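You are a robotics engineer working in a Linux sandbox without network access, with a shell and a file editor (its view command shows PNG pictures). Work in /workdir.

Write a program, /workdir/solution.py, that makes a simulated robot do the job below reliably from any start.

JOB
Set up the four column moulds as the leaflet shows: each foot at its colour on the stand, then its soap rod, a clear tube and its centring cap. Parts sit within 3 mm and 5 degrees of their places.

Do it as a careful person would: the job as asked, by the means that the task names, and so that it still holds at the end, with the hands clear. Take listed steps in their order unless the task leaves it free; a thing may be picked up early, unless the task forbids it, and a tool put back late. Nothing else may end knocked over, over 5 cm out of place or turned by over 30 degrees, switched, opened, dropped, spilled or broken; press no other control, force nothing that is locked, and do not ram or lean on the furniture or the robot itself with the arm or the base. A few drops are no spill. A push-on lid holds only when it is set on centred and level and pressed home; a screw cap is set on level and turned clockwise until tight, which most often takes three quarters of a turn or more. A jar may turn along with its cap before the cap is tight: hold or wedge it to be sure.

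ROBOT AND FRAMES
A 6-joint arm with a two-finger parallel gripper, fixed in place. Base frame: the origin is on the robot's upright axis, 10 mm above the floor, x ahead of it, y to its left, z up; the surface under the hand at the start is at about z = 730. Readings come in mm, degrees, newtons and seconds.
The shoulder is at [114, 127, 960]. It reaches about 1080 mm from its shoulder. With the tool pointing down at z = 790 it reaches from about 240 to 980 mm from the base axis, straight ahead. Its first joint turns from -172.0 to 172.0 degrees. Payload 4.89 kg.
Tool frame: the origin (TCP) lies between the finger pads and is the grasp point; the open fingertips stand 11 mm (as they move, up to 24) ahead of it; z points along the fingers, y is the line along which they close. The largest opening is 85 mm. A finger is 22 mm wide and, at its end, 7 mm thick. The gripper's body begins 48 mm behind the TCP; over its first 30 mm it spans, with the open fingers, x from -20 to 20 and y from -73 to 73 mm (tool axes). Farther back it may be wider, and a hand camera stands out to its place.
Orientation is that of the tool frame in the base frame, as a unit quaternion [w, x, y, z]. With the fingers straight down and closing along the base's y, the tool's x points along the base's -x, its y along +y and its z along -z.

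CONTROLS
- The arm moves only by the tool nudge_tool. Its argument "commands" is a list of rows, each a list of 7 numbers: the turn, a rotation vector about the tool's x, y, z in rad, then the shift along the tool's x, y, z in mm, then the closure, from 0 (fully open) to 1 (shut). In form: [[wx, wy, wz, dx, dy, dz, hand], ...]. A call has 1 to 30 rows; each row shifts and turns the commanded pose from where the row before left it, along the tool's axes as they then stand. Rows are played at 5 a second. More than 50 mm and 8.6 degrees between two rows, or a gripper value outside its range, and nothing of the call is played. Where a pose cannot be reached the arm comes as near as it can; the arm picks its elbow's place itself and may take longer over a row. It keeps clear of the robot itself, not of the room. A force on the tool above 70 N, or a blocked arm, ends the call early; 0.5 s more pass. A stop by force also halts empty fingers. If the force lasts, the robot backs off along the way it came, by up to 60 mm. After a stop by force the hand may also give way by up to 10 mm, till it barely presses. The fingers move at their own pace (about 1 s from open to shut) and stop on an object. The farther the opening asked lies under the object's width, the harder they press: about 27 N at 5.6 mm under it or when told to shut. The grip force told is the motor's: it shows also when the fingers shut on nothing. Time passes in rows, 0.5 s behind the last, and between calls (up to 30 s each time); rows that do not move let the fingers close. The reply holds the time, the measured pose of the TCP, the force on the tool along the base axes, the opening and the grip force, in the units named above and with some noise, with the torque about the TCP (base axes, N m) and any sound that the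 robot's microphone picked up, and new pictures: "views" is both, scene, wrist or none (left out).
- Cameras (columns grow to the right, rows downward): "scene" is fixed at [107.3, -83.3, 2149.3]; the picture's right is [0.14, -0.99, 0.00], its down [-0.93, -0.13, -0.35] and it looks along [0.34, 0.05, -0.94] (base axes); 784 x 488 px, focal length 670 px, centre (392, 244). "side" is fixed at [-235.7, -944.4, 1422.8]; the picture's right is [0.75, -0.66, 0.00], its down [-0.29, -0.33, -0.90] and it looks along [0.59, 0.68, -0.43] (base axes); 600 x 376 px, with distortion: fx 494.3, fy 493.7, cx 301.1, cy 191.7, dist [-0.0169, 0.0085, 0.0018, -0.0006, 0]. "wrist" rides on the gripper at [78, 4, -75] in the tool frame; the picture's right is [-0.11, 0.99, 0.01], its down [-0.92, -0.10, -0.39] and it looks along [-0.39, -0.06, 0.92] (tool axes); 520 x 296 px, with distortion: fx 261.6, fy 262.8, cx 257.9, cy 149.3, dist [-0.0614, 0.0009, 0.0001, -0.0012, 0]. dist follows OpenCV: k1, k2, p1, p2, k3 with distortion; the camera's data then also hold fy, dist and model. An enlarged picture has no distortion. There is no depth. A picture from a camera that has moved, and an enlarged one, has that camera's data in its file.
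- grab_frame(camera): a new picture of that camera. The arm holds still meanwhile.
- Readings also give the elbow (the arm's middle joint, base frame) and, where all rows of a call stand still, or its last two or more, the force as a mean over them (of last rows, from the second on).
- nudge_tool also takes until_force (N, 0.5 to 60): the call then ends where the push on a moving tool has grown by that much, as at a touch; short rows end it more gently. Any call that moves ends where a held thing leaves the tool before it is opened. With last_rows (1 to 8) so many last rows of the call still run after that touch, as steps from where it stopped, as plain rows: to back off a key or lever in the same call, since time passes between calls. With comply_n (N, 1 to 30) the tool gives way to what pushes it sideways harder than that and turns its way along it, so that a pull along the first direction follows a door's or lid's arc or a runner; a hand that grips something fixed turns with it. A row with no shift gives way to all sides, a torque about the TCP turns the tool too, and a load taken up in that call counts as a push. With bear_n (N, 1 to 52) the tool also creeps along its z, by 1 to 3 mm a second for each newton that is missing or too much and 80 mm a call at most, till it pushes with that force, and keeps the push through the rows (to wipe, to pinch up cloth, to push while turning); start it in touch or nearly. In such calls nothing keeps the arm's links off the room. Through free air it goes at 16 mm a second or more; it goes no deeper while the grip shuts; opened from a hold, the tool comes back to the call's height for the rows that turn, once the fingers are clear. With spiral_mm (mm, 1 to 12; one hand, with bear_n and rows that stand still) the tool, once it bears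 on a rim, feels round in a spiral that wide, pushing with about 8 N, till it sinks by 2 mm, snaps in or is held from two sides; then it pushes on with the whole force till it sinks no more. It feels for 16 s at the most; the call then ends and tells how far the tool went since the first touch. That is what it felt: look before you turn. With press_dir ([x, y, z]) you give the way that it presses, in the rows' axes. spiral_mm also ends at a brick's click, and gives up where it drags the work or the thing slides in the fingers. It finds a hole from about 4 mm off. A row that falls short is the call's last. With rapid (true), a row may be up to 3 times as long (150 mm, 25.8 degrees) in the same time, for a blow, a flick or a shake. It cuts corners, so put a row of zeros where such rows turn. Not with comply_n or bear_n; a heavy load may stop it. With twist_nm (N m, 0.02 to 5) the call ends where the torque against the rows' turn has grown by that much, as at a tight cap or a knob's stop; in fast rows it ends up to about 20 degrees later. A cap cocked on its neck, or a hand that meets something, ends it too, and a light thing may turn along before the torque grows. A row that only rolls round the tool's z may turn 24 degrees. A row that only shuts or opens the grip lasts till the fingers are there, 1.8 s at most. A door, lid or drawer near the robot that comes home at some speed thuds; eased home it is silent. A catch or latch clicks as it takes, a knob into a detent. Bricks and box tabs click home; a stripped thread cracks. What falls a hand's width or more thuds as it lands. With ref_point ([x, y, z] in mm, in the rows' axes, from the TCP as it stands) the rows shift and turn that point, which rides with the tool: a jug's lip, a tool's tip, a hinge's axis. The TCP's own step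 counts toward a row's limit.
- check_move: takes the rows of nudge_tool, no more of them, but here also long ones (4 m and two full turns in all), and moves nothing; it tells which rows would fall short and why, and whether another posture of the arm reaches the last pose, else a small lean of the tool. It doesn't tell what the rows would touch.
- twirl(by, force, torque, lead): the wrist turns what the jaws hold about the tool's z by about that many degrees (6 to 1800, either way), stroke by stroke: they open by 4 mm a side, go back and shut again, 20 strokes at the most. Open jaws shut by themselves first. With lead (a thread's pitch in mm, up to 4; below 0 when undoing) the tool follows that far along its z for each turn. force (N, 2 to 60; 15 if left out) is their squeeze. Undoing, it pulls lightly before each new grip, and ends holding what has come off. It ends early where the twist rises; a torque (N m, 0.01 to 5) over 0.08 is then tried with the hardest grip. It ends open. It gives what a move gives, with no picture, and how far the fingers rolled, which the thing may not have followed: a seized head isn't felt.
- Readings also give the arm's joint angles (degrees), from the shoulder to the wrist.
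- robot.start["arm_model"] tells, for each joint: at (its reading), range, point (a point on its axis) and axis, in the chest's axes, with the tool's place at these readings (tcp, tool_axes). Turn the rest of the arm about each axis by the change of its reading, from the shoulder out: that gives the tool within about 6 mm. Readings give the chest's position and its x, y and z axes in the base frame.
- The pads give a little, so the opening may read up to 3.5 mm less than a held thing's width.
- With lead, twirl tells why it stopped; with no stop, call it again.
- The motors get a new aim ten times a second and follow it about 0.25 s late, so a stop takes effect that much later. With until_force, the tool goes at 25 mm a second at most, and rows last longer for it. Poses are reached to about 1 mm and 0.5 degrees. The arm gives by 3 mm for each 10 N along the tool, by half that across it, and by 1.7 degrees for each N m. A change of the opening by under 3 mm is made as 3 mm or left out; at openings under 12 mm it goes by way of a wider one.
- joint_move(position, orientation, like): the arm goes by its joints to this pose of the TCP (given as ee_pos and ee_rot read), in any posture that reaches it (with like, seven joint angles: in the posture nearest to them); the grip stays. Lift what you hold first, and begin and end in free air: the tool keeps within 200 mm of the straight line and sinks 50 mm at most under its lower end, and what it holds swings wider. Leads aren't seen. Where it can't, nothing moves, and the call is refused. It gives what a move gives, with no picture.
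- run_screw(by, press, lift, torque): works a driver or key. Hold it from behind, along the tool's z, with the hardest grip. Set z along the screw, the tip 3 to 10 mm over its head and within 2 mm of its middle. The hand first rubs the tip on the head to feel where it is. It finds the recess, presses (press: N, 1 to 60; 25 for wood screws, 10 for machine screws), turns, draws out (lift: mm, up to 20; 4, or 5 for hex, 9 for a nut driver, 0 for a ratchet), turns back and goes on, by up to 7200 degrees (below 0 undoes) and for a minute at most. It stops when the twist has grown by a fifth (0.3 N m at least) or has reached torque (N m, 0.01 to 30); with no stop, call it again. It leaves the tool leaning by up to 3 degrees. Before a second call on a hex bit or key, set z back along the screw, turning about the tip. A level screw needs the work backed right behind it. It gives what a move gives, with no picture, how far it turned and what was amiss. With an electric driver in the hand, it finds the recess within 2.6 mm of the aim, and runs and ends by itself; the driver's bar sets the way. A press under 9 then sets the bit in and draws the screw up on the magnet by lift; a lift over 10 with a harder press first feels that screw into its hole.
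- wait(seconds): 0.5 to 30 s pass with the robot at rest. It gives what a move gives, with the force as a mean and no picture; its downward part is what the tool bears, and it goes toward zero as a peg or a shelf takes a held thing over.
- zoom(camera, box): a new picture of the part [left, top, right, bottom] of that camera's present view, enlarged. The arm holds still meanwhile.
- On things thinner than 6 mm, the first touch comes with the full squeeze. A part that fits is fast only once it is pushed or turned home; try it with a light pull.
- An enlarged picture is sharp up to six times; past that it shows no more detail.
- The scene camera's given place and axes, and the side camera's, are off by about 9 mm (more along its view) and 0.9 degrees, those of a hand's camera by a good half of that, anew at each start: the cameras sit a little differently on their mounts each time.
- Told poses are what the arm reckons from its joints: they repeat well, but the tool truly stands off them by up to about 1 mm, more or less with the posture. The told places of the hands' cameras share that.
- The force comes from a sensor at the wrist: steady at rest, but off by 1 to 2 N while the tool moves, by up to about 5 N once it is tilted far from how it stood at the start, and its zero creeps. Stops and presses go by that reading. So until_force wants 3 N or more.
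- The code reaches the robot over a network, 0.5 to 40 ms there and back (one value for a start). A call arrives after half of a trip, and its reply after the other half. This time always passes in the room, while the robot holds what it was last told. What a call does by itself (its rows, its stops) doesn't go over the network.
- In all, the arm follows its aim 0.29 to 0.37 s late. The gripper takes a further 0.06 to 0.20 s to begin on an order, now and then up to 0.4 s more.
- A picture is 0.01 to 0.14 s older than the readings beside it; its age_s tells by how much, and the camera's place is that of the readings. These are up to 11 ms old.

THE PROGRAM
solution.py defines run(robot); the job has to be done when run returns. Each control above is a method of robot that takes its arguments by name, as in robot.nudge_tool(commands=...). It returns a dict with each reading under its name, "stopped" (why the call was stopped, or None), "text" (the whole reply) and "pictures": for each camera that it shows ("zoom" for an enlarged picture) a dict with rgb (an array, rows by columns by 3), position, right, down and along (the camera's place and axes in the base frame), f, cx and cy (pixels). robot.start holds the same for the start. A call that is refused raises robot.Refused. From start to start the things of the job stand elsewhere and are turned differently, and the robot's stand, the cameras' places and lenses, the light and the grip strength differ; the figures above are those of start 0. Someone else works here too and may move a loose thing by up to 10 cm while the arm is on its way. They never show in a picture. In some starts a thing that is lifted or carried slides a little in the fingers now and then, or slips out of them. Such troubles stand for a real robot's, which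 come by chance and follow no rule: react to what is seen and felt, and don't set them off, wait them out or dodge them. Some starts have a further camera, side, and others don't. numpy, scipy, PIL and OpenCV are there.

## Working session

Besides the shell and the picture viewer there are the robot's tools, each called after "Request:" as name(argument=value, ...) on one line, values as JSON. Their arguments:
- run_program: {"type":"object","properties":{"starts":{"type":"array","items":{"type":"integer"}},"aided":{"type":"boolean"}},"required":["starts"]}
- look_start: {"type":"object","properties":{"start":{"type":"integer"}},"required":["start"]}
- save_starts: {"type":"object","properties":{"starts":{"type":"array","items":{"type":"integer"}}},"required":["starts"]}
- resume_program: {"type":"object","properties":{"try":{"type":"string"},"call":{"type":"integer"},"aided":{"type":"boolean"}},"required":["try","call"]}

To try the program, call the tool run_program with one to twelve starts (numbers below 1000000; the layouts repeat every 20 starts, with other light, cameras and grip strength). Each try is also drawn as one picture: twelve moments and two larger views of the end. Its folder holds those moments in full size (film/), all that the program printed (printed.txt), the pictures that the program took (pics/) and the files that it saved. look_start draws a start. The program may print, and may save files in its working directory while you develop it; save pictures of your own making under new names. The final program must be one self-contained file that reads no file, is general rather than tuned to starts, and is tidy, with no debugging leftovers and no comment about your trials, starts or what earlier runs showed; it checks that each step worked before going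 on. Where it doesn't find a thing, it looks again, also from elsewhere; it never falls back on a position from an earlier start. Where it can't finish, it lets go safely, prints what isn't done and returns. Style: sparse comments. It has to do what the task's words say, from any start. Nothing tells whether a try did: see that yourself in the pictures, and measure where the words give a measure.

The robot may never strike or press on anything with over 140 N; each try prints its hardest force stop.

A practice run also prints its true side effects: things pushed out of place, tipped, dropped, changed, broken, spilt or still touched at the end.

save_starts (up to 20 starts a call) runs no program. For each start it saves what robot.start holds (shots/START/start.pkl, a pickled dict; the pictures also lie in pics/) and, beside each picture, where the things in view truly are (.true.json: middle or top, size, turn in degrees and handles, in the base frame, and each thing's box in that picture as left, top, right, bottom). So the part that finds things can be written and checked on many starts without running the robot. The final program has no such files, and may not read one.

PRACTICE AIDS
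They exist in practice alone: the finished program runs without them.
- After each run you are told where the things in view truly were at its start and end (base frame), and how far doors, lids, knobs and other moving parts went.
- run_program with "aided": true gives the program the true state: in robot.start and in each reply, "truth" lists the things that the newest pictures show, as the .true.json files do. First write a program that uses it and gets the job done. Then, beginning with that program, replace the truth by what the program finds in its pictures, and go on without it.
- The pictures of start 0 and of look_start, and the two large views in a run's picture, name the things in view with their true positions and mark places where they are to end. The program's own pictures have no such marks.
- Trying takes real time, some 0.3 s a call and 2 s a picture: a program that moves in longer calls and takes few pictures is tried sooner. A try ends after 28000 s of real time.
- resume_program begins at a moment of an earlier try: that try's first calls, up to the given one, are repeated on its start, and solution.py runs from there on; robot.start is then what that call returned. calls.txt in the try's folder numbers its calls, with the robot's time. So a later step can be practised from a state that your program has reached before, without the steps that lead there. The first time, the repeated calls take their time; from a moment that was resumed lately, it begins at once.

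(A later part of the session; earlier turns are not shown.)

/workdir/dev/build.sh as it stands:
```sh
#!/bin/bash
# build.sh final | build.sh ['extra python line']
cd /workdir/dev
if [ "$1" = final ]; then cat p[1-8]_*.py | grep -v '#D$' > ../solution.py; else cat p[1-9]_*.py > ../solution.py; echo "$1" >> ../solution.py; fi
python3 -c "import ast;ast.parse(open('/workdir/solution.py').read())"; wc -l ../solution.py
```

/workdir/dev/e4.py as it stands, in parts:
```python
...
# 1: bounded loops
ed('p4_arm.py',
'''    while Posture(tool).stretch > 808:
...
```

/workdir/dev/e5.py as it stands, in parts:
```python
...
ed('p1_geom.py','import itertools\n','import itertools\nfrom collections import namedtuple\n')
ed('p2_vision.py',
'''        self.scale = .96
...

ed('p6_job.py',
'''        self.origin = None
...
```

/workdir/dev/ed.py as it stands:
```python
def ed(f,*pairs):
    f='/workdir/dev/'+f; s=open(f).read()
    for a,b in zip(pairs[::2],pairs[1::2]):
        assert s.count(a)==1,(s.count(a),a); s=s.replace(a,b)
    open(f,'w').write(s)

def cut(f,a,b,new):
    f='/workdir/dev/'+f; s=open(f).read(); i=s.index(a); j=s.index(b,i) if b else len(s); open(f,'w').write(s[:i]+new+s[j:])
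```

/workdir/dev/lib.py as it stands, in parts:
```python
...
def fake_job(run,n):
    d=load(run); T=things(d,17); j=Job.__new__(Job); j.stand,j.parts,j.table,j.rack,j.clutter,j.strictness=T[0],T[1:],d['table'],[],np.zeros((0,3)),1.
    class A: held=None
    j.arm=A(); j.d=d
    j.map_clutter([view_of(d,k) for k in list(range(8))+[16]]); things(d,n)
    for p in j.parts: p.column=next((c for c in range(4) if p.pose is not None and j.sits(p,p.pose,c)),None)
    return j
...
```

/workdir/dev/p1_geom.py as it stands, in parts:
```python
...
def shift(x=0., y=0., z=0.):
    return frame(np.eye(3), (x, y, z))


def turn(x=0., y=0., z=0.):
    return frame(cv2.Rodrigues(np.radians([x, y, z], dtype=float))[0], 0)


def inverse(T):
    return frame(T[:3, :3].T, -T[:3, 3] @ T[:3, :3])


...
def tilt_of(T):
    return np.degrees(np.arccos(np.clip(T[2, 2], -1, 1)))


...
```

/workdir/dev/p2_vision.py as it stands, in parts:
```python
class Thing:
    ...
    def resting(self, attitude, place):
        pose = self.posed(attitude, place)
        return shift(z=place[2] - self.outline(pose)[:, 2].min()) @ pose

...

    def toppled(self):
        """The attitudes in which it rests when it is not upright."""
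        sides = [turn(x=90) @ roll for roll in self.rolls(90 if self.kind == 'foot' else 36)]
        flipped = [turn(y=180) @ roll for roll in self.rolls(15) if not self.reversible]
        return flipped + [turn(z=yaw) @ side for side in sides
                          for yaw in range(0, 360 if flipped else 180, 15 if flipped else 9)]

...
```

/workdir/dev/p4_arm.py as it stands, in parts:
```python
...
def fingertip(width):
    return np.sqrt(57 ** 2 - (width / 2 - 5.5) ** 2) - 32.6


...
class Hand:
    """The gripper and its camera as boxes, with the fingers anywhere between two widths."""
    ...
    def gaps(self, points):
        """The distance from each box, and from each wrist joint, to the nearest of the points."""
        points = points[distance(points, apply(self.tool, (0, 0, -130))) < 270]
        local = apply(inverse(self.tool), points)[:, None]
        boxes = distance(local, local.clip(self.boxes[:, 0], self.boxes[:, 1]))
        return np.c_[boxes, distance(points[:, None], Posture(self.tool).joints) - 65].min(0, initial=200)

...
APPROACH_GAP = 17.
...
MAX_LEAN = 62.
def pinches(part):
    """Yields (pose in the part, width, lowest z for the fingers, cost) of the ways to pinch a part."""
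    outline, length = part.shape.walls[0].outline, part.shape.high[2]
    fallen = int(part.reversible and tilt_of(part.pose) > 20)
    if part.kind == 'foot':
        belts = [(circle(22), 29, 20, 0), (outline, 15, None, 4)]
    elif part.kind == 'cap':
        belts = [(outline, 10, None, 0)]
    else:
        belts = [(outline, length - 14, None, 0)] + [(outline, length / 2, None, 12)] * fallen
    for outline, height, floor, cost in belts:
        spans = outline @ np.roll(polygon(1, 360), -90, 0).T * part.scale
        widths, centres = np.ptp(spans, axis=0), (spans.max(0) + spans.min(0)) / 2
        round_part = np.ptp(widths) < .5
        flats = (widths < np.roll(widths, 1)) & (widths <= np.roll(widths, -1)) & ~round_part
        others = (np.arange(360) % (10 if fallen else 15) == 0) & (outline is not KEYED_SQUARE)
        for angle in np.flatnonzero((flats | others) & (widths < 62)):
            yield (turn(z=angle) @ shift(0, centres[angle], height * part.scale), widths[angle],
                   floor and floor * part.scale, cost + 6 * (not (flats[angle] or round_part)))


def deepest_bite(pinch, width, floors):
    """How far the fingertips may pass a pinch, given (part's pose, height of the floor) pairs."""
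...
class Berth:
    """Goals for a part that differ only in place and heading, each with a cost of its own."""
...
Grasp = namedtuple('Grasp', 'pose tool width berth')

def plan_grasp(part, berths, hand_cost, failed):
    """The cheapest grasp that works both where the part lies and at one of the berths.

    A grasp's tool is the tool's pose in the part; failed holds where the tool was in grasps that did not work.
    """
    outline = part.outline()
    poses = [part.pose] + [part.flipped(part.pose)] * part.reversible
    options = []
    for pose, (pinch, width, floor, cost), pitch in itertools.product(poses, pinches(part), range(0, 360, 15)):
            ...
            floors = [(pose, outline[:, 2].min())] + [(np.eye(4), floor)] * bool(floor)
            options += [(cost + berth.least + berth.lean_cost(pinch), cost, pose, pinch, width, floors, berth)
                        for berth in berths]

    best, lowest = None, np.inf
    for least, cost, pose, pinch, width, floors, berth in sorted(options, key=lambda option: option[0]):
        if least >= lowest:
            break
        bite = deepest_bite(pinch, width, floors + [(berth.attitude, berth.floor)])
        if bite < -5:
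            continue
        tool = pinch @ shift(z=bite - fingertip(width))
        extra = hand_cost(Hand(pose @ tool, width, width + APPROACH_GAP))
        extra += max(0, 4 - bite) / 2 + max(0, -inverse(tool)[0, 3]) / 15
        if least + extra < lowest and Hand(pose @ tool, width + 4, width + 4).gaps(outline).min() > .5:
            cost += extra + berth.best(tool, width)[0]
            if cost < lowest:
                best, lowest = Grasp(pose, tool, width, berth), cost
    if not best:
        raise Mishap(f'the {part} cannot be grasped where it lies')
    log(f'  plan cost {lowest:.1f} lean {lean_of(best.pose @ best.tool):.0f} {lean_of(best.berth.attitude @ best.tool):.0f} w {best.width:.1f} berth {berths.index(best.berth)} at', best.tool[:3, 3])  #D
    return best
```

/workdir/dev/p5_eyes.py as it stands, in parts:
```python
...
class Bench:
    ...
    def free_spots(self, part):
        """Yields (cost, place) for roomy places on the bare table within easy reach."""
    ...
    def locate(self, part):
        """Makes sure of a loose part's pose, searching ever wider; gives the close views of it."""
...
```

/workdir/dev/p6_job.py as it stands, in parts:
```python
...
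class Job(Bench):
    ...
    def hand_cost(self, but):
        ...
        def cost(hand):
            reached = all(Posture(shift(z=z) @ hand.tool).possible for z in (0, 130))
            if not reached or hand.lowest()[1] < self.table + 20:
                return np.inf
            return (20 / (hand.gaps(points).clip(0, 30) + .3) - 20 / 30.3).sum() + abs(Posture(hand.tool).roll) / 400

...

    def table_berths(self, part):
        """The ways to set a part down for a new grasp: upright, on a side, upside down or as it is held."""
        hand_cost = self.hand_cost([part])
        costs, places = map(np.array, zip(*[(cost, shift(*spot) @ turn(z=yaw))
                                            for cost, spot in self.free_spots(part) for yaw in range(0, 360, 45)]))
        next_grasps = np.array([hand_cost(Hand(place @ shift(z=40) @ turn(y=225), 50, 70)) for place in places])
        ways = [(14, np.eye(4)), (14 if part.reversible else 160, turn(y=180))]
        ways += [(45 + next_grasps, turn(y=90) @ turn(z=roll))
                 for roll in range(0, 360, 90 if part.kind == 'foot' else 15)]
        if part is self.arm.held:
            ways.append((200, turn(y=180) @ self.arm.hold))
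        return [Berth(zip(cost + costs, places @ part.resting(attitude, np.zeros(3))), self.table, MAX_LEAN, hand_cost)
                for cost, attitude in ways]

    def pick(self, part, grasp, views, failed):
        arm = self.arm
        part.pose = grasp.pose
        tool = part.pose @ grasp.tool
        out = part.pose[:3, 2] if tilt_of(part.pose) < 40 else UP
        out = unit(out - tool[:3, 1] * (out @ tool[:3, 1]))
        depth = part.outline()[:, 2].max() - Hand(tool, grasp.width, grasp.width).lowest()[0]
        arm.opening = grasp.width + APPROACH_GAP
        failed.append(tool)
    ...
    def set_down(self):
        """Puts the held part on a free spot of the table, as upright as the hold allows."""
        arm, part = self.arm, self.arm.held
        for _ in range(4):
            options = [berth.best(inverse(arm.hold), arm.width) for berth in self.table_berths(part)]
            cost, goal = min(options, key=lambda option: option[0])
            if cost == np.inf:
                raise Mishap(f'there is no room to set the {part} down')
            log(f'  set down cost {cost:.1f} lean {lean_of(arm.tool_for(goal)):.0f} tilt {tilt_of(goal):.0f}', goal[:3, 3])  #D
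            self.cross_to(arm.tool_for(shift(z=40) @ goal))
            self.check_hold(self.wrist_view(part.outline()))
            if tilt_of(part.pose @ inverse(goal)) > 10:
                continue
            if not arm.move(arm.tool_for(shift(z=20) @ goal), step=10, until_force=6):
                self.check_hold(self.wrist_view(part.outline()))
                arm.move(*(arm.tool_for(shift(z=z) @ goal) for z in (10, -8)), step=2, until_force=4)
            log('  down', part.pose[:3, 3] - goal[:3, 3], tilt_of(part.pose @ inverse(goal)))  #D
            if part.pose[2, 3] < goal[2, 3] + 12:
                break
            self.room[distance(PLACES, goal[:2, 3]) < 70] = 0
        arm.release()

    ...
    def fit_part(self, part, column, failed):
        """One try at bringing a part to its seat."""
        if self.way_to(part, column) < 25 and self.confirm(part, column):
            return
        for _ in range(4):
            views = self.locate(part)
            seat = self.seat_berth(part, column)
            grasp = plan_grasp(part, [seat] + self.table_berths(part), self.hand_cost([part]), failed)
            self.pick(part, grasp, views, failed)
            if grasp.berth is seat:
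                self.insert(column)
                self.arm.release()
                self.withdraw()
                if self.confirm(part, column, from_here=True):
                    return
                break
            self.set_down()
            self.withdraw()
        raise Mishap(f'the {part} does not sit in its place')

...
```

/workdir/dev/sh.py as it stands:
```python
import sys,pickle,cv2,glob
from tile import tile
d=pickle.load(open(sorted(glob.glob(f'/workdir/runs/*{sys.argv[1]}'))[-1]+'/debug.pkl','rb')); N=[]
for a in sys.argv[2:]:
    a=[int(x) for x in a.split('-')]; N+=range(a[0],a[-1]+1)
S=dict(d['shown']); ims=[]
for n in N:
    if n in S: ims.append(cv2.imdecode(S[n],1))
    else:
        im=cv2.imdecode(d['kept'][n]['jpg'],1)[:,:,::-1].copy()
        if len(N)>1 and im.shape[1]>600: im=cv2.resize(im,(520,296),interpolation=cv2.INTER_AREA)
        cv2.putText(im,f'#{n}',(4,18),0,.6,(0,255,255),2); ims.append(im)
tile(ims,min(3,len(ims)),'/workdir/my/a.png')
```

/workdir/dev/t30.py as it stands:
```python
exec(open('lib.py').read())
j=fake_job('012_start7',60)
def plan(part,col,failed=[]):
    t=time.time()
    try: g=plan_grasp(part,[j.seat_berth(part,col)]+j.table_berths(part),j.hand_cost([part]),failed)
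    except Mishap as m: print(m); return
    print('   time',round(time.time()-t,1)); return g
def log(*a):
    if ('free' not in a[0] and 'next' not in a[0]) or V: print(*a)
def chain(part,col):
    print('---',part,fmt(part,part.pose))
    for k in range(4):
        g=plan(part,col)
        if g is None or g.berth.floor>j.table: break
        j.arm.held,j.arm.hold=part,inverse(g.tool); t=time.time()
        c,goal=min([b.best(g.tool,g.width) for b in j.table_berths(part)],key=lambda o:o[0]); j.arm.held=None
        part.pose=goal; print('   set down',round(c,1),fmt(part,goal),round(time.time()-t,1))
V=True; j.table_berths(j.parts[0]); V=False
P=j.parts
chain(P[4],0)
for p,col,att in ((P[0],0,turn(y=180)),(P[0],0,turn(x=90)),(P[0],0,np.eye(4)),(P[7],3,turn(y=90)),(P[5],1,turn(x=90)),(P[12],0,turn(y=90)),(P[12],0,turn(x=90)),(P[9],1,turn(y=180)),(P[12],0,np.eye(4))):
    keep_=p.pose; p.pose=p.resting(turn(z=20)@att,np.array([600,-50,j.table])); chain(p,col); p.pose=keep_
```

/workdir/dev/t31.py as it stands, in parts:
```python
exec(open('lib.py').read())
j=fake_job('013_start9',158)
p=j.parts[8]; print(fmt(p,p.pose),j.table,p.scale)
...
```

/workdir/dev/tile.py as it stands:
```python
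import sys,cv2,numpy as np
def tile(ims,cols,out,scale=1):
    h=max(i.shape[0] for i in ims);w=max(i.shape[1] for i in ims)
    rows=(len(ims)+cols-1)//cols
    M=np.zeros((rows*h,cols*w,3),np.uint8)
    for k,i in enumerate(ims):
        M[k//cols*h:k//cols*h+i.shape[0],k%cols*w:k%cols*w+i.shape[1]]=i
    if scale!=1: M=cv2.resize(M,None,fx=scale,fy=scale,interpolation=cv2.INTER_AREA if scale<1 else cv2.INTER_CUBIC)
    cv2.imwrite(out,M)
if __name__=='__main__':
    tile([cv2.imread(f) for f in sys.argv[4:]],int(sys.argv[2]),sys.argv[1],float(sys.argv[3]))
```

Request:
run_program(starts=[20,22,27,36,38,39])

```text
start 20: the program ran to its end; ended at 847 s after 424 calls; force stops 0; side effects: none; picture: runs/014_start20/film.png
truly, at the start (base frame, mm): column mould stand middle [595.0, -82.0, 740.0], turned -10.0 degrees; yellow mould foot middle [624.0, 210.0, 755.0], turned 180.0 degrees; yellow soap star rod middle [585.0, -286.0, 794.0], turned 38.0 degrees; clear mould tube middle [494.0, -388.0, 782.0], turned 129.0 degrees; yellow centring cap middle [611.0, 285.0, 746.0], turned 61.0 degrees; red mould foot middle [470.0, 214.0, 755.0], turned 135.0 degrees; red soap heart rod middle [740.0, -280.0, 794.0], turned -70.0 degrees; clear mould tube middle [555.0, -379.0, 782.0], turned -84.0 degrees; red centring cap middle [730.0, 258.0, 746.0], turned -34.0 degrees; purple mould foot middle [751.0, 137.0, 751.0], turned 50.0 degrees; purple soap hexagon rod middle [507.0, -292.0, 794.0], turned -139.0 degrees; clear mould tube middle [679.0, -346.0, 782.0], turned -101.0 degrees; purple centring cap middle [545.0, 266.0, 746.0], turned -15.0 degrees; green mould foot middle [548.0, 186.0, 755.0], turned -95.0 degrees; green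 soap leaf rod middle [664.0, -285.0, 794.0], turned 132.0 degrees; clear mould tube middle [747.0, -335.0, 782.0], turned -64.0 degrees
truly, at the end (base frame, mm): column mould stand middle [595.0, -82.0, 740.0], turned -10.0 degrees; yellow mould foot middle [484.0, -54.0, 759.0], turned -10.0 degrees; yellow soap star rod middle [483.0, -54.0, 815.0], turned 62.0 degrees; clear mould tube middle [708.0, -95.0, 806.0], turned 158.0 degrees; yellow centring cap middle [484.0, -55.0, 848.0], turned 61.0 degrees; red mould foot middle [559.0, -68.0, 759.0], turned -10.0 degrees; red soap heart rod middle [559.0, -69.0, 815.0], turned -10.0 degrees; clear mould tube middle [484.0, -54.0, 806.0], turned -115.0 degrees; red centring cap middle [559.0, -68.0, 848.0], turned -10.0 degrees; purple mould foot middle [634.0, -82.0, 759.0], turned -10.0 degrees; purple soap hexagon rod middle [635.0, -82.0, 815.0], turned -130.0 degrees; clear mould tube middle [559.0, -68.0, 806.0], turned -116.0 degrees; purple centring cap middle [634.0, -82.0, 848.0], turned -10.0 degrees; green mould foot middle [709.0, -95.0, 759.0], turned -10.0 degrees; green soap leaf rod middle [709.0, -96.0, 815.0], turned 170.0 degrees; clear mould tube middle [634.0, -82.0, 806.0], turned -61.0 degrees
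All four moulds are set up.

start 22: the program ran to its end; ended at 1440 s after 597 calls; force stops 0; side effects: none; picture: runs/014_start22/film.png
truly, at the start (base frame, mm): column mould stand middle [593.0, -87.0, 742.0], turned 85.0 degrees; yellow mould foot middle [681.0, 242.0, 756.0], turned -142.0 degrees; yellow soap star rod middle [505.0, -300.0, 794.0], turned -25.0 degrees; clear mould tube middle [351.0, -431.0, 775.0], turned -110.0 degrees; yellow centring cap middle [429.0, 281.0, 748.0], turned -3.0 degrees; red mould foot middle [383.0, 128.0, 748.0], turned 88.0 degrees; red soap heart rod middle [654.0, -317.0, 794.0], turned -32.0 degrees; clear mould tube middle [500.0, -382.0, 782.0], turned -136.0 degrees; red centring cap middle [515.0, 291.0, 748.0], turned -22.0 degrees; purple mould foot middle [601.0, 215.0, 756.0], turned 81.0 degrees; purple soap hexagon rod middle [428.0, -294.0, 794.0], turned -157.0 degrees; clear mould tube middle [574.0, -390.0, 782.0], turned 171.0 degrees; purple centring cap middle [697.0, 327.0, 748.0], turned -100.0 degrees; green mould foot middle [522.0, 216.0, 756.0], turned 158.0 degrees; green soap leaf rod middle [579.0, -309.0, 794.0], turned -48.0 degrees; clear mould tube middle [727.0, -478.0, 756.0], turned 51.0 degrees
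truly, at the end (base frame, mm): column mould stand middle [593.0, -87.0, 742.0], turned 85.0 degrees; yellow mould foot middle [576.0, -197.0, 761.0], turned 85.0 degrees; yellow soap star rod middle [576.0, -196.0, 814.0], turned 13.0 degrees; clear mould tube middle [595.0, 23.0, 806.0], turned -133.0 degrees; yellow centring cap middle [576.0, -196.0, 847.0], turned -59.0 degrees; red mould foot middle [582.0, -123.0, 761.0], turned 85.0 degrees; red soap heart rod middle [583.0, -122.0, 814.0], turned 85.0 degrees; clear mould tube middle [582.0, -122.0, 806.0], turned -180.0 degrees; red centring cap middle [582.0, -122.0, 847.0], turned 85.0 degrees; purple mould foot middle [589.0, -49.0, 761.0], turned 85.0 degrees; purple soap hexagon rod middle [589.0, -49.0, 814.0], turned 145.0 degrees; clear mould tube middle [576.0, -196.0, 806.0], turned 144.0 degrees; purple centring cap middle [589.0, -49.0, 847.0], turned 145.0 degrees; green mould foot middle [595.0, 24.0, 761.0], turned 85.0 degrees; green soap leaf rod middle [595.0, 24.0, 814.0], turned -95.0 degrees; clear mould tube middle [589.0, -49.0, 806.0], turned 73.0 degrees
green column: the green foot left the fingers
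green column: the fingers did not get down to the green foot
green column: the fingers did not get down to the green foot
green column: the fingers did not get down to the green foot
green column: the fingers did not get down to the green foot
green column: the fingers did not get down to the green foot
All four moulds are set up.

start 27: the program ran to its end; ended at 780 s after 433 calls; force stops 0; side effects: none; picture: runs/014_start27/film.png
truly, at the start (base frame, mm): column mould stand middle [637.0, -178.0, 748.0], turned -2.0 degrees; yellow mould foot middle [501.0, 123.0, 762.0], turned 174.0 degrees; yellow soap star rod middle [523.0, -363.0, 800.0], turned -148.0 degrees; clear mould tube middle [382.0, -480.0, 785.0], turned -84.0 degrees; yellow centring cap middle [466.0, 236.0, 753.0], turned 109.0 degrees; red mould foot middle [431.0, 84.0, 759.0], turned 149.0 degrees; red soap heart rod middle [672.0, -395.0, 800.0], turned -52.0 degrees; clear mould tube middle [488.0, -460.0, 789.0], turned 178.0 degrees; red centring cap middle [752.0, 186.0, 750.0], turned 169.0 degrees; purple mould foot middle [735.0, 13.0, 754.0], turned 72.0 degrees; purple soap hexagon rod middle [449.0, -347.0, 800.0], turned -104.0 degrees; clear mould tube middle [591.0, -492.0, 789.0], turned 131.0 degrees; purple centring cap middle [542.0, 191.0, 753.0], turned -51.0 degrees; green mould foot middle [573.0, 95.0, 762.0], turned -179.0 degrees; green soap leaf rod middle [598.0, -379.0, 800.0], turned 77.0 degrees; clear mould tube middle [767.0, -454.0, 781.0], turned 113.0 degrees
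truly, at the end (base frame, mm): column mould stand middle [637.0, -178.0, 748.0], turned -2.0 degrees; yellow mould foot middle [526.0, -167.0, 767.0], turned -2.0 degrees; yellow soap star rod middle [527.0, -169.0, 821.0], turned -146.0 degrees; clear mould tube middle [749.0, -174.0, 812.0], turned -26.0 degrees; yellow centring cap middle [525.0, -168.0, 853.0], turned 70.0 degrees; red mould foot middle [600.0, -169.0, 767.0], turned -2.0 degrees; red soap heart rod middle [600.0, -170.0, 821.0], turned -1.0 degrees; clear mould tube middle [526.0, -167.0, 812.0], turned -161.0 degrees; red centring cap middle [600.0, -170.0, 853.0], turned -1.0 degrees; purple mould foot middle [674.0, -172.0, 767.0], turned -2.0 degrees; purple soap hexagon rod middle [674.0, -172.0, 821.0], turned -62.0 degrees; clear mould tube middle [601.0, -170.0, 812.0], turned 176.0 degrees; purple centring cap middle [673.0, -172.0, 853.0], turned -62.0 degrees; green mould foot middle [749.0, -173.0, 767.0], turned -2.0 degrees; green soap leaf rod middle [749.0, -174.0, 821.0], turned -2.0 degrees; clear mould tube middle [674.0, -172.0, 812.0], turned 134.0 degrees
All four moulds are set up.

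start 36: the program ran to its end; ended at 852 s after 428 calls; force stops 0; side effects: none; picture: runs/014_start36/film.png
truly, at the start (base frame, mm): column mould stand middle [587.0, -134.0, 740.0], turned -69.0 degrees; yellow mould foot middle [544.0, 94.0, 754.0], turned 78.0 degrees; yellow soap star rod middle [579.0, -385.0, 791.0], turned -58.0 degrees; clear mould tube middle [458.0, -429.0, 780.0], turned -57.0 degrees; yellow centring cap middle [476.0, 253.0, 743.0], turned 105.0 degrees; red mould foot middle [475.0, 114.0, 754.0], turned 32.0 degrees; red soap heart rod middle [714.0, -439.0, 791.0], turned -80.0 degrees; clear mould tube middle [537.0, -487.0, 780.0], turned -93.0 degrees; red centring cap middle [565.0, 170.0, 746.0], turned -179.0 degrees; purple mould foot middle [788.0, 67.0, 746.0], turned 141.0 degrees; purple soap hexagon rod middle [508.0, -358.0, 791.0], turned 145.0 degrees; clear mould tube middle [603.0, -499.0, 780.0], turned -4.0 degrees; purple centring cap middle [652.0, 182.0, 746.0], turned -100.0 degrees; green mould foot middle [628.0, 108.0, 754.0], turned -139.0 degrees; green soap leaf rod middle [646.0, -412.0, 791.0], turned -7.0 degrees; clear mould tube middle [892.0, -419.0, 772.0], turned -58.0 degrees
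truly, at the end (base frame, mm): column mould stand middle [587.0, -134.0, 740.0], turned -69.0 degrees; yellow mould foot middle [555.0, -30.0, 758.0], turned -69.0 degrees; yellow soap star rod middle [555.0, -29.0, 811.0], turned 3.0 degrees; clear mould tube middle [555.0, -31.0, 803.0], turned -34.0 degrees; yellow centring cap middle [554.0, -31.0, 843.0], turned 3.0 degrees; red mould foot middle [581.0, -98.0, 758.0], turned -69.0 degrees; red soap heart rod middle [581.0, -99.0, 811.0], turned -69.0 degrees; clear mould tube middle [581.0, -98.0, 803.0], turned -108.0 degrees; red centring cap middle [581.0, -99.0, 843.0], turned -69.0 degrees; purple mould foot middle [607.0, -166.0, 758.0], turned -69.0 degrees; purple soap hexagon rod middle [608.0, -167.0, 811.0], turned 111.0 degrees; clear mould tube middle [607.0, -166.0, 803.0], turned 6.0 degrees; purple centring cap middle [607.0, -166.0, 843.0], turned -129.0 degrees; green mould foot middle [633.0, -233.0, 758.0], turned -70.0 degrees; green soap leaf rod middle [633.0, -234.0, 811.0], turned 111.0 degrees; clear mould tube middle [634.0, -233.0, 803.0], turned 75.0 degrees
All four moulds are set up.

start 38: the program ran to its end; ended at 772 s after 415 calls; force stops 0; side effects: none; picture: runs/014_start38/film.png
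truly, at the start (base frame, mm): column mould stand middle [666.0, -23.0, 756.0], turned -179.0 degrees; yellow mould foot middle [668.0, 217.0, 769.0], turned -169.0 degrees; yellow soap star rod middle [626.0, -236.0, 807.0], turned -119.0 degrees; clear mould tube middle [539.0, -326.0, 796.0], turned 158.0 degrees; yellow centring cap middle [694.0, 356.0, 761.0], turned 140.0 degrees; red mould foot middle [468.0, 173.0, 769.0], turned 18.0 degrees; red soap heart rod middle [777.0, -239.0, 807.0], turned -38.0 degrees; clear mould tube middle [628.0, -402.0, 792.0], turned -8.0 degrees; red centring cap middle [546.0, 279.0, 761.0], turned 143.0 degrees; purple mould foot middle [772.0, 158.0, 762.0], turned 162.0 degrees; purple soap hexagon rod middle [550.0, -235.0, 807.0], turned 113.0 degrees; clear mould tube middle [645.0, -307.0, 796.0], turned -102.0 degrees; purple centring cap middle [638.0, 305.0, 761.0], turned 107.0 degrees; green mould foot middle [568.0, 203.0, 769.0], turned -21.0 degrees; green soap leaf rod middle [702.0, -237.0, 807.0], turned 61.0 degrees; clear mould tube middle [729.0, -319.0, 796.0], turned 59.0 degrees
truly, at the end (base frame, mm): column mould stand middle [666.0, -23.0, 756.0], turned -179.0 degrees; yellow mould foot middle [777.0, -28.0, 774.0], turned -179.0 degrees; yellow soap star rod middle [779.0, -28.0, 828.0], turned -107.0 degrees; clear mould tube middle [630.0, -31.0, 820.0], turned 173.0 degrees; yellow centring cap middle [777.0, -28.0, 860.0], turned 109.0 degrees; red mould foot middle [703.0, -30.0, 774.0], turned -179.0 degrees; red soap heart rod middle [703.0, -30.0, 828.0], turned -179.0 degrees; clear mould tube middle [555.0, -32.0, 820.0], turned 31.0 degrees; red centring cap middle [703.0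, -30.0, 860.0], turned -179.0 degrees; purple mould foot middle [630.0, -31.0, 774.0], turned -179.0 degrees; purple soap hexagon rod middle [630.0, -31.0, 828.0], turned -178.0 degrees; clear mould tube middle [703.0, -31.0, 820.0], turned -67.0 degrees; purple centring cap middle [630.0, -31.0, 860.0], turned 61.0 degrees; green mould foot middle [555.0, -32.0, 774.0], turned -179.0 degrees; green soap leaf rod middle [556.0, -32.0, 828.0], turned 1.0 degrees; clear mould tube middle [777.0, -29.0, 820.0], turned 68.0 degrees
All four moulds are set up.

start 39: the program ran to its end; ended at 807 s after 424 calls; force stops 0; side effects: none; picture: runs/014_start39/film.png
truly, at the start (base frame, mm): column mould stand middle [590.0, -150.0, 742.0], turned -7.0 degrees; yellow mould foot middle [557.0, 130.0, 756.0], turned 148.0 degrees; yellow soap star rod middle [479.0, -303.0, 794.0], turned -120.0 degrees; clear mould tube middle [361.0, -473.0, 775.0], turned 97.0 degrees; yellow centring cap middle [503.0, 223.0, 748.0], turned -151.0 degrees; red mould foot middle [481.0, 148.0, 756.0], turned 66.0 degrees; red soap heart rod middle [624.0, -349.0, 794.0], turned -57.0 degrees; clear mould tube middle [428.0, -419.0, 782.0], turned 72.0 degrees; red centring cap middle [585.0, 193.0, 748.0], turned 160.0 degrees; purple mould foot middle [655.0, 105.0, 756.0], turned -119.0 degrees; purple soap hexagon rod middle [405.0, -279.0, 794.0], turned 38.0 degrees; clear mould tube middle [498.0, -406.0, 782.0], turned 52.0 degrees; purple centring cap middle [438.0, 245.0, 748.0], turned 163.0 degrees; green mould foot middle [403.0, 174.0, 756.0], turned -20.0 degrees; green soap leaf rod middle [551.0, -325.0, 794.0], turned 96.0 degrees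; clear mould tube middle [628.0, -429.0, 782.0], turned -100.0 degrees
truly, at the end (base frame, mm): column mould stand middle [590.0, -150.0, 742.0], turned -7.0 degrees; yellow mould foot middle [479.0, -130.0, 760.0], turned -7.0 degrees; yellow soap star rod middle [480.0, -129.0, 815.0], turned -78.0 degrees; clear mould tube middle [704.0, -155.0, 806.0], turned 144.0 degrees; yellow centring cap middle [478.0, -130.0, 848.0], turned -151.0 degrees; red mould foot middle [554.0, -138.0, 760.0], turned -6.0 degrees; red soap heart rod middle [554.0, -139.0, 815.0], turned -6.0 degrees; clear mould tube middle [627.0, -147.0, 806.0], turned -178.0 degrees; red centring cap middle [554.0, -138.0, 848.0], turned -7.0 degrees; purple mould foot middle [628.0, -147.0, 760.0], turned -7.0 degrees; purple soap hexagon rod middle [628.0, -146.0, 815.0], turned 114.0 degrees; clear mould tube middle [479.0, -130.0, 806.0], turned 10.0 degrees; purple centring cap middle [628.0, -147.0, 848.0], turned 114.0 degrees; green mould foot middle [703.0, -155.0, 760.0], turned -6.0 degrees; green soap leaf rod middle [704.0, -155.0, 815.0], turned -6.0 degrees; clear mould tube middle [555.0, -138.0, 806.0], turned -83.0 degrees
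All four moulds are set up.
```

```bash
cd /workdir/runs/014_start22; n=$(grep -n 'green foot left' log.txt | head -1| cut -d: -f1); sed -n "$((n-2)),+56p" log.txt | grep -v "spot.* 0\.[01]\|==" | cut -c1-125
```

```text
246   hold 0.73 [ 0.3 -0.3 -0.7] [ 0.3  0.2 -0.0] #46 t0.1 at [521.3 216.4 790.8] y157.9
248    stop row 7: the held thing left the too [551.0, 138.3, 860.5] [-0.6, 0.0, 0.9] 0.5
248 !! green column: the green foot left the fingers
269   spot green foot 0.32 #48 t5.2 at [500.1 276.4 775.2] y-9.8
269   spot green foot 0.57 #48 t178.5 at [499.2 275.4 766.1] y-1.1
288   examine green foot 0.56 #51 t179.8 at [502.1 278.4 756.0] y-154.8
288   plan cost 216.0 lean 30 60 w 51.0 berth 4 at [-0.0  4.4  6.6]
328   hover 0.73 [-0.0  0.0 -0.2] #52 t179.6 at [502.1 278.4 755.8] y-98.4
334    stop row 9: the force on the tool chang [498.5, 278.7, 775.0] [-0.8, -0.5, 0.0] 68.0
334 !! green column: the fingers did not get down to the green foot
355   examine green foot 0.55 #55 t179.5 at [502.1 278.3 755.7] y-111.6
355   plan cost 221.3 lean 29 60 w 51.0 berth 6 at [-0.0 -4.3  6.8]
396   hover 0.73 [-0.1 -0.0 -0.2] #56 t179.9 at [502.0 278.3 755.5] y-74.4
401    stop row 9: the force on the tool chang [505.6, 277.1, 775.1] [0.3, -0.1, 4.9] 68.0
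401 !! green column: the fingers did not get down to the green foot
420   examine green foot 0.58 #59 t179.7 at [501.8 278.5 755.8] y157.0
420   plan cost 229.1 lean 60 30 w 51.0 berth 6 at [-0.0 -6.9 10.2]
461   hover 0.66 [-0.1  0.0  0.2] #60 t179.7 at [501.8 278.5 756.0] y-142.6
466    stop row 9: the force on the tool chang [508.2, 278.2, 772.7] [0.5, 0.0, 2.2] 68.0
466 !! green column: the fingers did not get down to the green foot
488   examine green foot 0.53 #63 t179.7 at [502.2 278.2 755.6] y52.7
488   plan cost 240.0 lean 30 60 w 51.0 berth 4 at [-0.0  4.4  6.6]
531   hover 0.72 [0.0 0.1 0.1] #64 t179.7 at [502.2 278.3 755.7] y-110.4
536    stop row 9: the force on the tool chang [498.1, 277.9, 775.2] [-0.7, -0.4, 0.1] 68.0
536 !! green column: the fingers did not get down to the green foot
558   examine green foot 0.56 #67 t179.7 at [502.0 278.3 755.9] y-107.0
558   plan cost 245.3 lean 30 60 w 51.0 berth 6 at [-0.0 -4.3  6.7]
600   hover 0.75 [-0.0 -0.0 -0.3] #68 t179.8 at [501.9 278.2 755.6] y-89.4
605    stop row 9: the force on the tool chang [507.4, 277.3, 775.1] [0.2, 0.2, 2.3] 68.0
605 !! green column: the fingers did not get down to the green foot
620   inspect yellow rod 0.53 #69 t0.2 at [ 504.6 -302.5  794.5] y118.5
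620   plan cost 0.3 lean 0 0 w 23.9 berth 0 at [ 0.0  1.3 98.8]
629   hover 0.55 [ 0.1  0.8 -1.7] #70 t0.1 at [ 504.6 -301.7  792.8] y117.7
636   grip 24.0 of 23.9 [-0.6, 0.0, 0.6]
637   hold 0.61 [ 1.0  0.0 -0.8] [0.2 0.2 0.1] #71 t0.2 at [ 504.5 -300.5  827.9] y117.5
640   stand 0.60 1.00 [-0.1  0.0  0.1]
640   hold 0.65 [-0.1  0.1 -0.2] [-0.0 -0.2  0.2] #73 t0.0 at [ 575.5 -195.2  930.7] y156.7
645   hold 0.66 [ 0.2  0.0 -0.1] [ 0.0  0.0 -0.2] #75 t0.1 at [ 575.5 -196.4  835.8] y156.9
```

```bash
cd /workdir/dev; python3 sh.py 014_start22 49-52 56 60; grep -n "green foot\|set down" ../runs/014_start22/log.txt | sed -n '17,30p' | cut -c1-120; grep -h "plan cost" ../runs/014_start*/log.txt | grep -v "lean [012] 0 " | cut -c1-80
```

```text
106:269   spot green foot 0.05 #48 t8.4 at [630.8  16.7 748.9] y164.4
107:269   spot green foot 0.57 #48 t178.5 at [499.2 275.4 766.1] y-1.1
108:288   examine green foot 0.56 #51 t179.8 at [502.1 278.4 756.0] y-154.8
112:334 !! green column: the fingers did not get down to the green foot
114:355   examine green foot 0.55 #55 t179.5 at [502.1 278.3 755.7] y-111.6
118:401 !! green column: the fingers did not get down to the green foot
120:420   examine green foot 0.58 #59 t179.7 at [501.8 278.5 755.8] y157.0
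124:466 !! green column: the fingers did not get down to the green foot
126:488   examine green foot 0.53 #63 t179.7 at [502.2 278.2 755.6] y52.7
130:536 !! green column: the fingers did not get down to the green foot
132:558   examine green foot 0.56 #67 t179.7 at [502.0 278.3 755.9] y-107.0
136:605 !! green column: the fingers did not get down to the green foot
219:848   set down cost 23.2 lean 60 tilt 0 [ 410.0 -545.0  731.6]
287:1116   examine green foot 0.58 #162 t179.4 at [501.9 278.4 756.1] y175.4
198   plan cost 5.2 lean 5 15 w 43.0 berth 0 at [-3.3  3.3 45.7]
288   plan cost 216.0 lean 30 60 w 51.0 berth 4 at [-0.0  4.4  6.6]
355   plan cost 221.3 lean 29 60 w 51.0 berth 6 at [-0.0 -4.3  6.8]
420   plan cost 229.1 lean 60 30 w 51.0 berth 6 at [-0.0 -6.9 10.2]
488   plan cost 240.0 lean 30 60 w 51.0 berth 4 at [-0.0  4.4  6.6]
558   plan cost 245.3 lean 30 60 w 51.0 berth 6 at [-0.0 -4.3  6.7]
818   plan cost 43.2 lean 31 60 w 48.3 berth 1 at [-6.2  1.1 75.4]
1116   plan cost 81.1 lean 60 30 w 51.0 berth 5 at [ 6.9 -0.0 10.2]
1227   plan cost 22.7 lean 60 30 w 41.6 berth 0 at [10.6 -0.0 45.7]
164   plan cost 3.5 lean 10 0 w 41.9 berth 0 at [ 0.0  0.0 43.3]
527   plan cost 1.1 lean 11 0 w 48.7 berth 0 at [-0.0  0.0 79.5]
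642   plan cost 1.8 lean 10 0 w 55.2 berth 0 at [ 0.0  0.0 21.0]
409   plan cost 0.7 lean 4 0 w 14.6 berth 0 at [-0.0  0.0 97.6]
608   plan cost 4.4 lean 15 15 w 47.5 berth 0 at [-1.4  1.4 77.6]
678   plan cost 1.3 lean 12 0 w 53.8 berth 0 at [-0.0  0.0 24.0]
402   plan cost 0.5 lean 3 0 w 15.0 berth 0 at [ 0.0 -0.0 99.5]
561   plan cost 0.9 lean 9 0 w 48.6 berth 0 at [-0.0  0.0 79.3]
```

View /workdir/my/a.png

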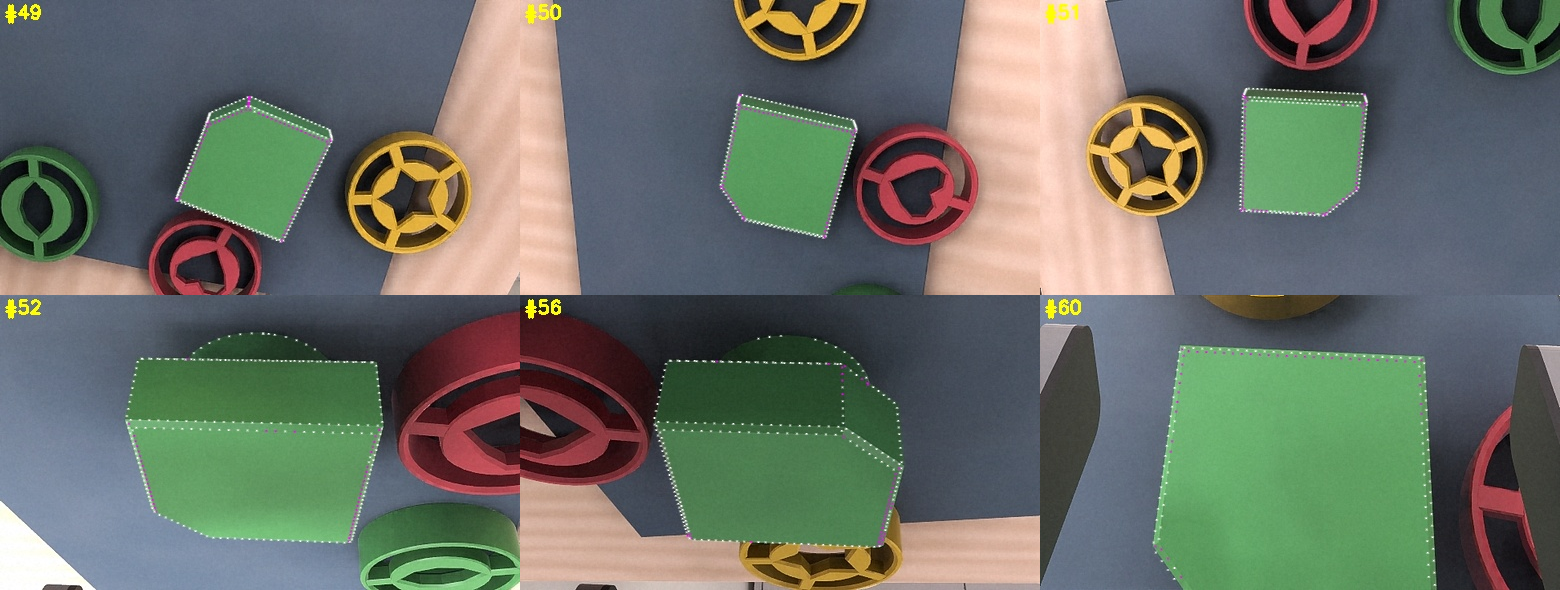

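```bash
cd /workdir/dev && python3 - <<'EOF'
from ed import *
ed('p4_arm.py',
"(outline, 15, None, 4)]","(outline, 15, None, 4), (outline, 5, None, 5)]",
'''        bite = deepest_bite(pinch, width, floors + [(berth.attitude, berth.floor)])
        if bite < -5:
            continue
        tool = pinch @ shift(z=bite - fingertip(width))
        extra = hand_cost(Hand(pose @ tool, width, width + APPROACH_GAP))
        extra += max(0, 4 - bite) / 2 + max(0, -inverse(tool)[0, 3]) / 15
        if least + extra < lowest and Hand(pose @ tool, width + 4, width + 4).gaps(outline).min() > .5:
            cost += extra + berth.best(tool, width)[0]
            if cost < lowest:
                best, lowest = Grasp(pose, tool, width, berth), cost
''','''        deepest = deepest_bite(pinch, width, floors + [(berth.attitude, berth.floor)])
        for bite in [deepest] * int(deepest > -5) + [2] * int(deepest > 6):
            tool = pinch @ shift(z=bite - fingertip(width))
            extra = hand_cost(Hand(pose @ tool, width, width + APPROACH_GAP))
            extra += (max(4, deepest) - bite) / 2 + max(0, -inverse(tool)[0, 3]) / 15
            if least + extra < lowest and Hand(pose @ tool, width + 4, width + 4).gaps(outline).min() > .5:
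                total = cost + extra + berth.best(tool, width)[0]
                if total < lowest:
                    best, lowest = Grasp(pose, tool, width, berth), total
''')
ed('p2_vision.py','''    def toppled(self):''','''    def quarter_turns(self, pose):
        """How many quarter turns it is from standing upright."""
        return round(tilt_of(pose) / 90) % (2 if self.reversible else 3)

    def toppled(self):''')
cut('p6_job.py','    def table_berths(self, part):','    def pick(self','''    def table_berths(self, part, idle_cost=0):
        """The ways to set a part down for a new grasp; idle_cost is for those that leave it no more upright."""
        hand_cost = self.hand_cost([part])
        costs, places = map(np.array, zip(*[(cost, shift(*spot) @ turn(z=yaw))
                                            for cost, spot in self.free_spots(part) for yaw in range(0, 360, 45)]))
        next_grasps = np.array([hand_cost(Hand(place @ shift(z=40) @ turn(y=225), 50, 70)) for place in places])
        tolls = [toll + (idle_cost if turns >= part.quarter_turns(part.pose) else 0)
                 for turns, toll in enumerate((14, 45 + next_grasps, 90))]
        sides = [turn(y=90) @ turn(z=roll) for roll in range(0, 360, 90 if part.kind == 'foot' else 15)]
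        ways = [(tolls[part.quarter_turns(attitude)], attitude) for attitude in [np.eye(4), turn(y=180)] + sides]
        if part is self.arm.held:
            ways.append((200, turn(y=180) @ self.arm.hold))
        return [Berth(zip(toll + costs, places @ part.resting(attitude, np.zeros(3))), self.table, MAX_LEAN, hand_cost)
                for toll, attitude in ways]

''')
ed('p6_job.py',"(20 / (hand.gaps(points).clip(0, 30) + .3) - 20 / 30.3)","(20 / hand.gaps(points).clip(.15, 30) - 20 / 30)",
'''        for _ in range(4):
            views = self.locate(part)''','''        for idle_cost in (40, np.inf, np.inf, np.inf):
            views = self.locate(part)''',
"[seat] + self.table_berths(part), self","[seat] + self.table_berths(part, idle_cost), self")
EOF
sed -i 's/j.table_berths(part),j.hand/j.table_berths(part,40),j.hand/' t30.py
cat > t32.py <<'EOF'
exec(open('lib.py').read())
src=open('t30.py').read(); exec(src[src.index('def plan'):src.index('V=True')]); V=False
for run,n,i,c in (('014_start22',52,3,3),('013_start9',151,8,0),('013_start17',70,4,0),('012_start7',61,4,0)):
    j=fake_job(run,n); chain(j.parts[i],c)
EOF
python3 t32.py; python3 t30.py | grep -v time | cut -c1-100; sed -n 215,232p ../runs/014_start22/log.txt | cut -c1-120
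```

```text
--- green foot [502.1 278.4 756. ] yaw -154.8 tilt 179.8
  plan cost 91.6 lean 45 45 w 51.0 berth 4 at [-0.   13.28 -8.56]
   time 0.7
   set down 51.4 [ 410.  -545.   757.1] yaw 90.0 tilt 90.0 0.3
  plan cost 23.6 lean 60 30 w 41.6 berth 0 at [ 0.   10.58 45.71]
   time 0.3
--- yellow cap [635.6 308.5 756.2] yaw 123.7 tilt 179.5
  plan cost 82.9 lean 30 60 w 54.1 berth 10 at [  2.89  10.79 -10.03]
   time 4.2
   set down 56.1 [ 530.  -140.   767.6] yaw 105.0 tilt 90.0 0.4
  plan cost 19.6 lean 45 45 w 54.1 berth 0 at [ 1.13  4.22 13.69]
   time 0.3
--- yellow rod [ 666.1 -324.   750. ] yaw 12.0 tilt 89.9
  plan cost 79.2 lean 37 60 w 24.6 berth 1 at [-19.02  14.66 103.3 ]
   time 0.8
   set down 23.1 [545.  355.  790.6] yaw 90.0 tilt 0.0 0.3
  plan cost 1.5 lean 0 0 w 24.1 berth 0 at [-0.75 -1.03 99.47]
   time 0.4
--- yellow rod [ 535.  -262.7  761.1] yaw 96.4 tilt 77.2
  plan cost 47.9 lean 47 30 w 25.4 berth 0 at [-10.36   3.62  70.45]
   time 0.7
--- yellow rod [ 535.1 -262.8  760.3] yaw 166.5 tilt 79.9
  plan cost 52.6 lean 35 45 w 25.4 berth 1 at [ 0.    8.37 59.81]
   set down 19.3 [560.  370.  789.4] yaw 135.0 tilt 0.0 0.3
  plan cost 0.2 lean 0 0 w 24.1 berth 0 at [-0.75 -1.03 99.57]
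--- yellow foot [600.  -50.  754.2] yaw 0.0 tilt 180.0
  plan cost 82.7 lean 60 30 w 51.4 berth 4 at [0.   5.8  1.42]
   set down 49.4 [455.  -35.  763.7] yaw 45.0 tilt 90.0 0.3
  plan cost 25.1 lean 45 45 w 41.9 berth 0 at [ 0.   16.95 44.57]
--- yellow foot [600.  -50.  763.7] yaw 20.0 tilt 90.0
  plan cost 26.5 lean 45 45 w 41.9 berth 0 at [ 0.   16.95 44.57]
--- yellow foot [600.  -50.  754.2] yaw 20.0 tilt 0.0
  plan cost 2.4 lean 0 0 w 41.9 berth 0 at [-0.    0.   43.32]
--- green rod [600.  -50.  745.7] yaw 20.0 tilt 90.0
  plan cost 44.0 lean 30 60 w 26.7 berth 1 at [-20.45   0.   101.35]
   set down 23.2 [ 440.  -605.   789.4] yaw -45.0 tilt 0.0 0.4
  plan cost 0.7 lean 0 0 w 15.0 berth 0 at [-0.    0.   99.91]
--- red rod [600.  -50.  749.4] yaw 20.0 tilt 90.0
  plan cost 40.1 lean 45 45 w 24.8 berth 1 at [  0.    15.3  104.85]
   set down 19.3 [680.  340.  789.4] yaw 135.0 tilt 0.0 0.4
  plan cost 0.2 lean 0 0 w 22.9 berth 0 at [ 2.28  1.26 99.64]
--- tube [600.  -50.  762.4] yaw 20.0 tilt 90.0
  plan cost 35.1 lean 30 60 w 48.8 berth 1 at [-6.22  0.   75.99]
   set down 23.3 [ 440.  -605.   780.9] yaw -45.0 tilt 0.0 0.3
  plan cost 1.3 lean 0 0 w 48.8 berth 0 at [-0.    0.   79.58]
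--- tube [600.  -50.  762.4] yaw 20.0 tilt 90.0
  plan cost 19.3 lean 60 30 w 48.8 berth 0 at [ 0.    3.59 78.62]
--- red cap [600.  -50.  745.6] yaw 0.0 tilt 180.0
  plan cost 82.6 lean 30 60 w 55.3 berth 12 at [ 7.77  7.77 -9.52]
   set down 56.3 [455.  -35.  765.6] yaw -0.0 tilt 90.0 0.4
  plan cost 19.5 lean 45 45 w 55.3 berth 0 at [ 2.96  2.96 13.72]
--- tube [600.  -50.  780.9] yaw 20.0 tilt 0.0
  plan cost 0.0 lean 0 0 w 48.8 berth 0 at [-0.    0.   79.58]
818   plan cost 43.2 lean 31 60 w 48.3 berth 1 at [-6.2  1.1 75.4]
838   hover 0.51 [0.0 0.0 0.1] #116 t90.0 at [ 727.4 -478.5  755.4] y138.9
846   grip 48.0 of 48.3 [-0.7, -0.4, -1.3]
848   hold 0.68 [ 0.1  0.5 -0.1] [-0.0 -0.0  0.1] #117 t89.9 at [ 725.6 -480.3  790.0] y138.7
848   set down cost 23.2 lean 60 tilt 0 [ 410.0 -545.0  731.6]
855   hold 0.72 [-0.1  0.0  0.1] [-0.0  0.0  0.0] #118 t0.1 at [ 409.6 -544.5 1114.0] y-134.9
869   hold 0.74 [-0.0 -0.0 -0.0] [ 0.1 -0.0 -0.0] #119 t0.1 at [ 409.2 -545.2  793.7] y-134.8
872    stop row 14: the force on the tool chan [414.7, -541.5, 809.0] [0.1, -0.5, 1.1] 48.0
872   down [-1.0 -0.5  0.8] 0.15683020763834876
889   inspect tube 0.65 #120 t0.2 at [ 409.4 -544.9  773.8] y-134.6
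889   plan cost 0.2 lean 0 0 w 48.4 berth 0 at [-0.0 -0.0 79.0]
905   hover 0.62 [ 0.2 -0.1 -0.0] #121 t0.2 at [ 409.6 -545.0  773.8] y-133.8
912   grip 48.0 of 48.4 [0.1, 0.1, 0.5]
913   hold 0.59 [ 0.1  0.3 -0.6] [ 0.2 -0.3  1.2] #122 t0.5 at [ 410.1 -544.7  808.5] y-135.1
919   stand 0.63 0.76 [-0.8  0.6  0.1]
919   hold 0.45 [-0.1  0.2 -0.2] [-0.1  0.2 -0.6] #124 t0.3 at [ 589.4  -50.3 1110.4] y-139.4
927   hold 0.48 [ 0.3 -0.1 -0.3] [ 0.1 -0.0  0.2] #126 t0.2 at [589.4 -49.2 930.1] y-140.1
927   support stand 0.50 [-0.0 -0.0  0.1] #126 t0.0 at [593.0 -86.6 741.7] y84.9
```

```bash
cd /workdir/runs; for r in 014_start*; do echo -n "$r: "; grep -A1 '  stand 0' $r/log.txt | grep hold | sed -E 's/.*at \[ *[-0-9.]+ +[-0-9.]+ +([0-9]+)\..*/\1/' | tr '\n' ' '; echo; done; grep -h "left the too" 0*/log.txt | cut -c1-110
```

```text
014_start20: 830 831 1085 831 933 1116 955 1116 955 955 1108 956 913 1073 913 910 
014_start22: 898 830 832 930 950 952 954 954 1110 912 911 1094 949 954 910 
014_start27: 846 845 840 840 936 959 959 960 963 962 962 1121 1091 917 919 
014_start36: 839 833 1079 824 924 993 945 946 951 950 951 1109 1082 906 908 902 
014_start38: 1096 846 1098 846 1011 966 966 966 969 970 970 969 1089 925 925 925 
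014_start39: 836 835 1082 832 935 954 955 954 956 956 956 956 913 912 913 1076 
96    stop stopped in row 15: the held thing left the tool; the commanded pose is now the measured one [459.7,
96 !! red column: stopped in row 15: the held thing left the tool; the commanded pose is now the measured one
140    stop row 5: the held thing left the too [660.3, 90.5, 866.9] [-0.7, 0.4, 0.2] 2.3
556    stop row 9: the held thing left the too [556.9, 62.0, 867.6] [-0.7, -0.8, -1.1] 2.8
817    stop row 8: the held thing left the too [611.4, 233.8, 933.7] [-0.4, -0.9, -1.1] 2.5
248    stop row 7: the held thing left the too [551.0, 138.3, 860.5] [-0.6, 0.0, 0.9] 0.5
```

```bash
cd /workdir/dev && ./build.sh 'DROPS.update([int(_rng.integers(4))+4*k for k in range(4)])'
```

```text
1684 ../solution.py
```

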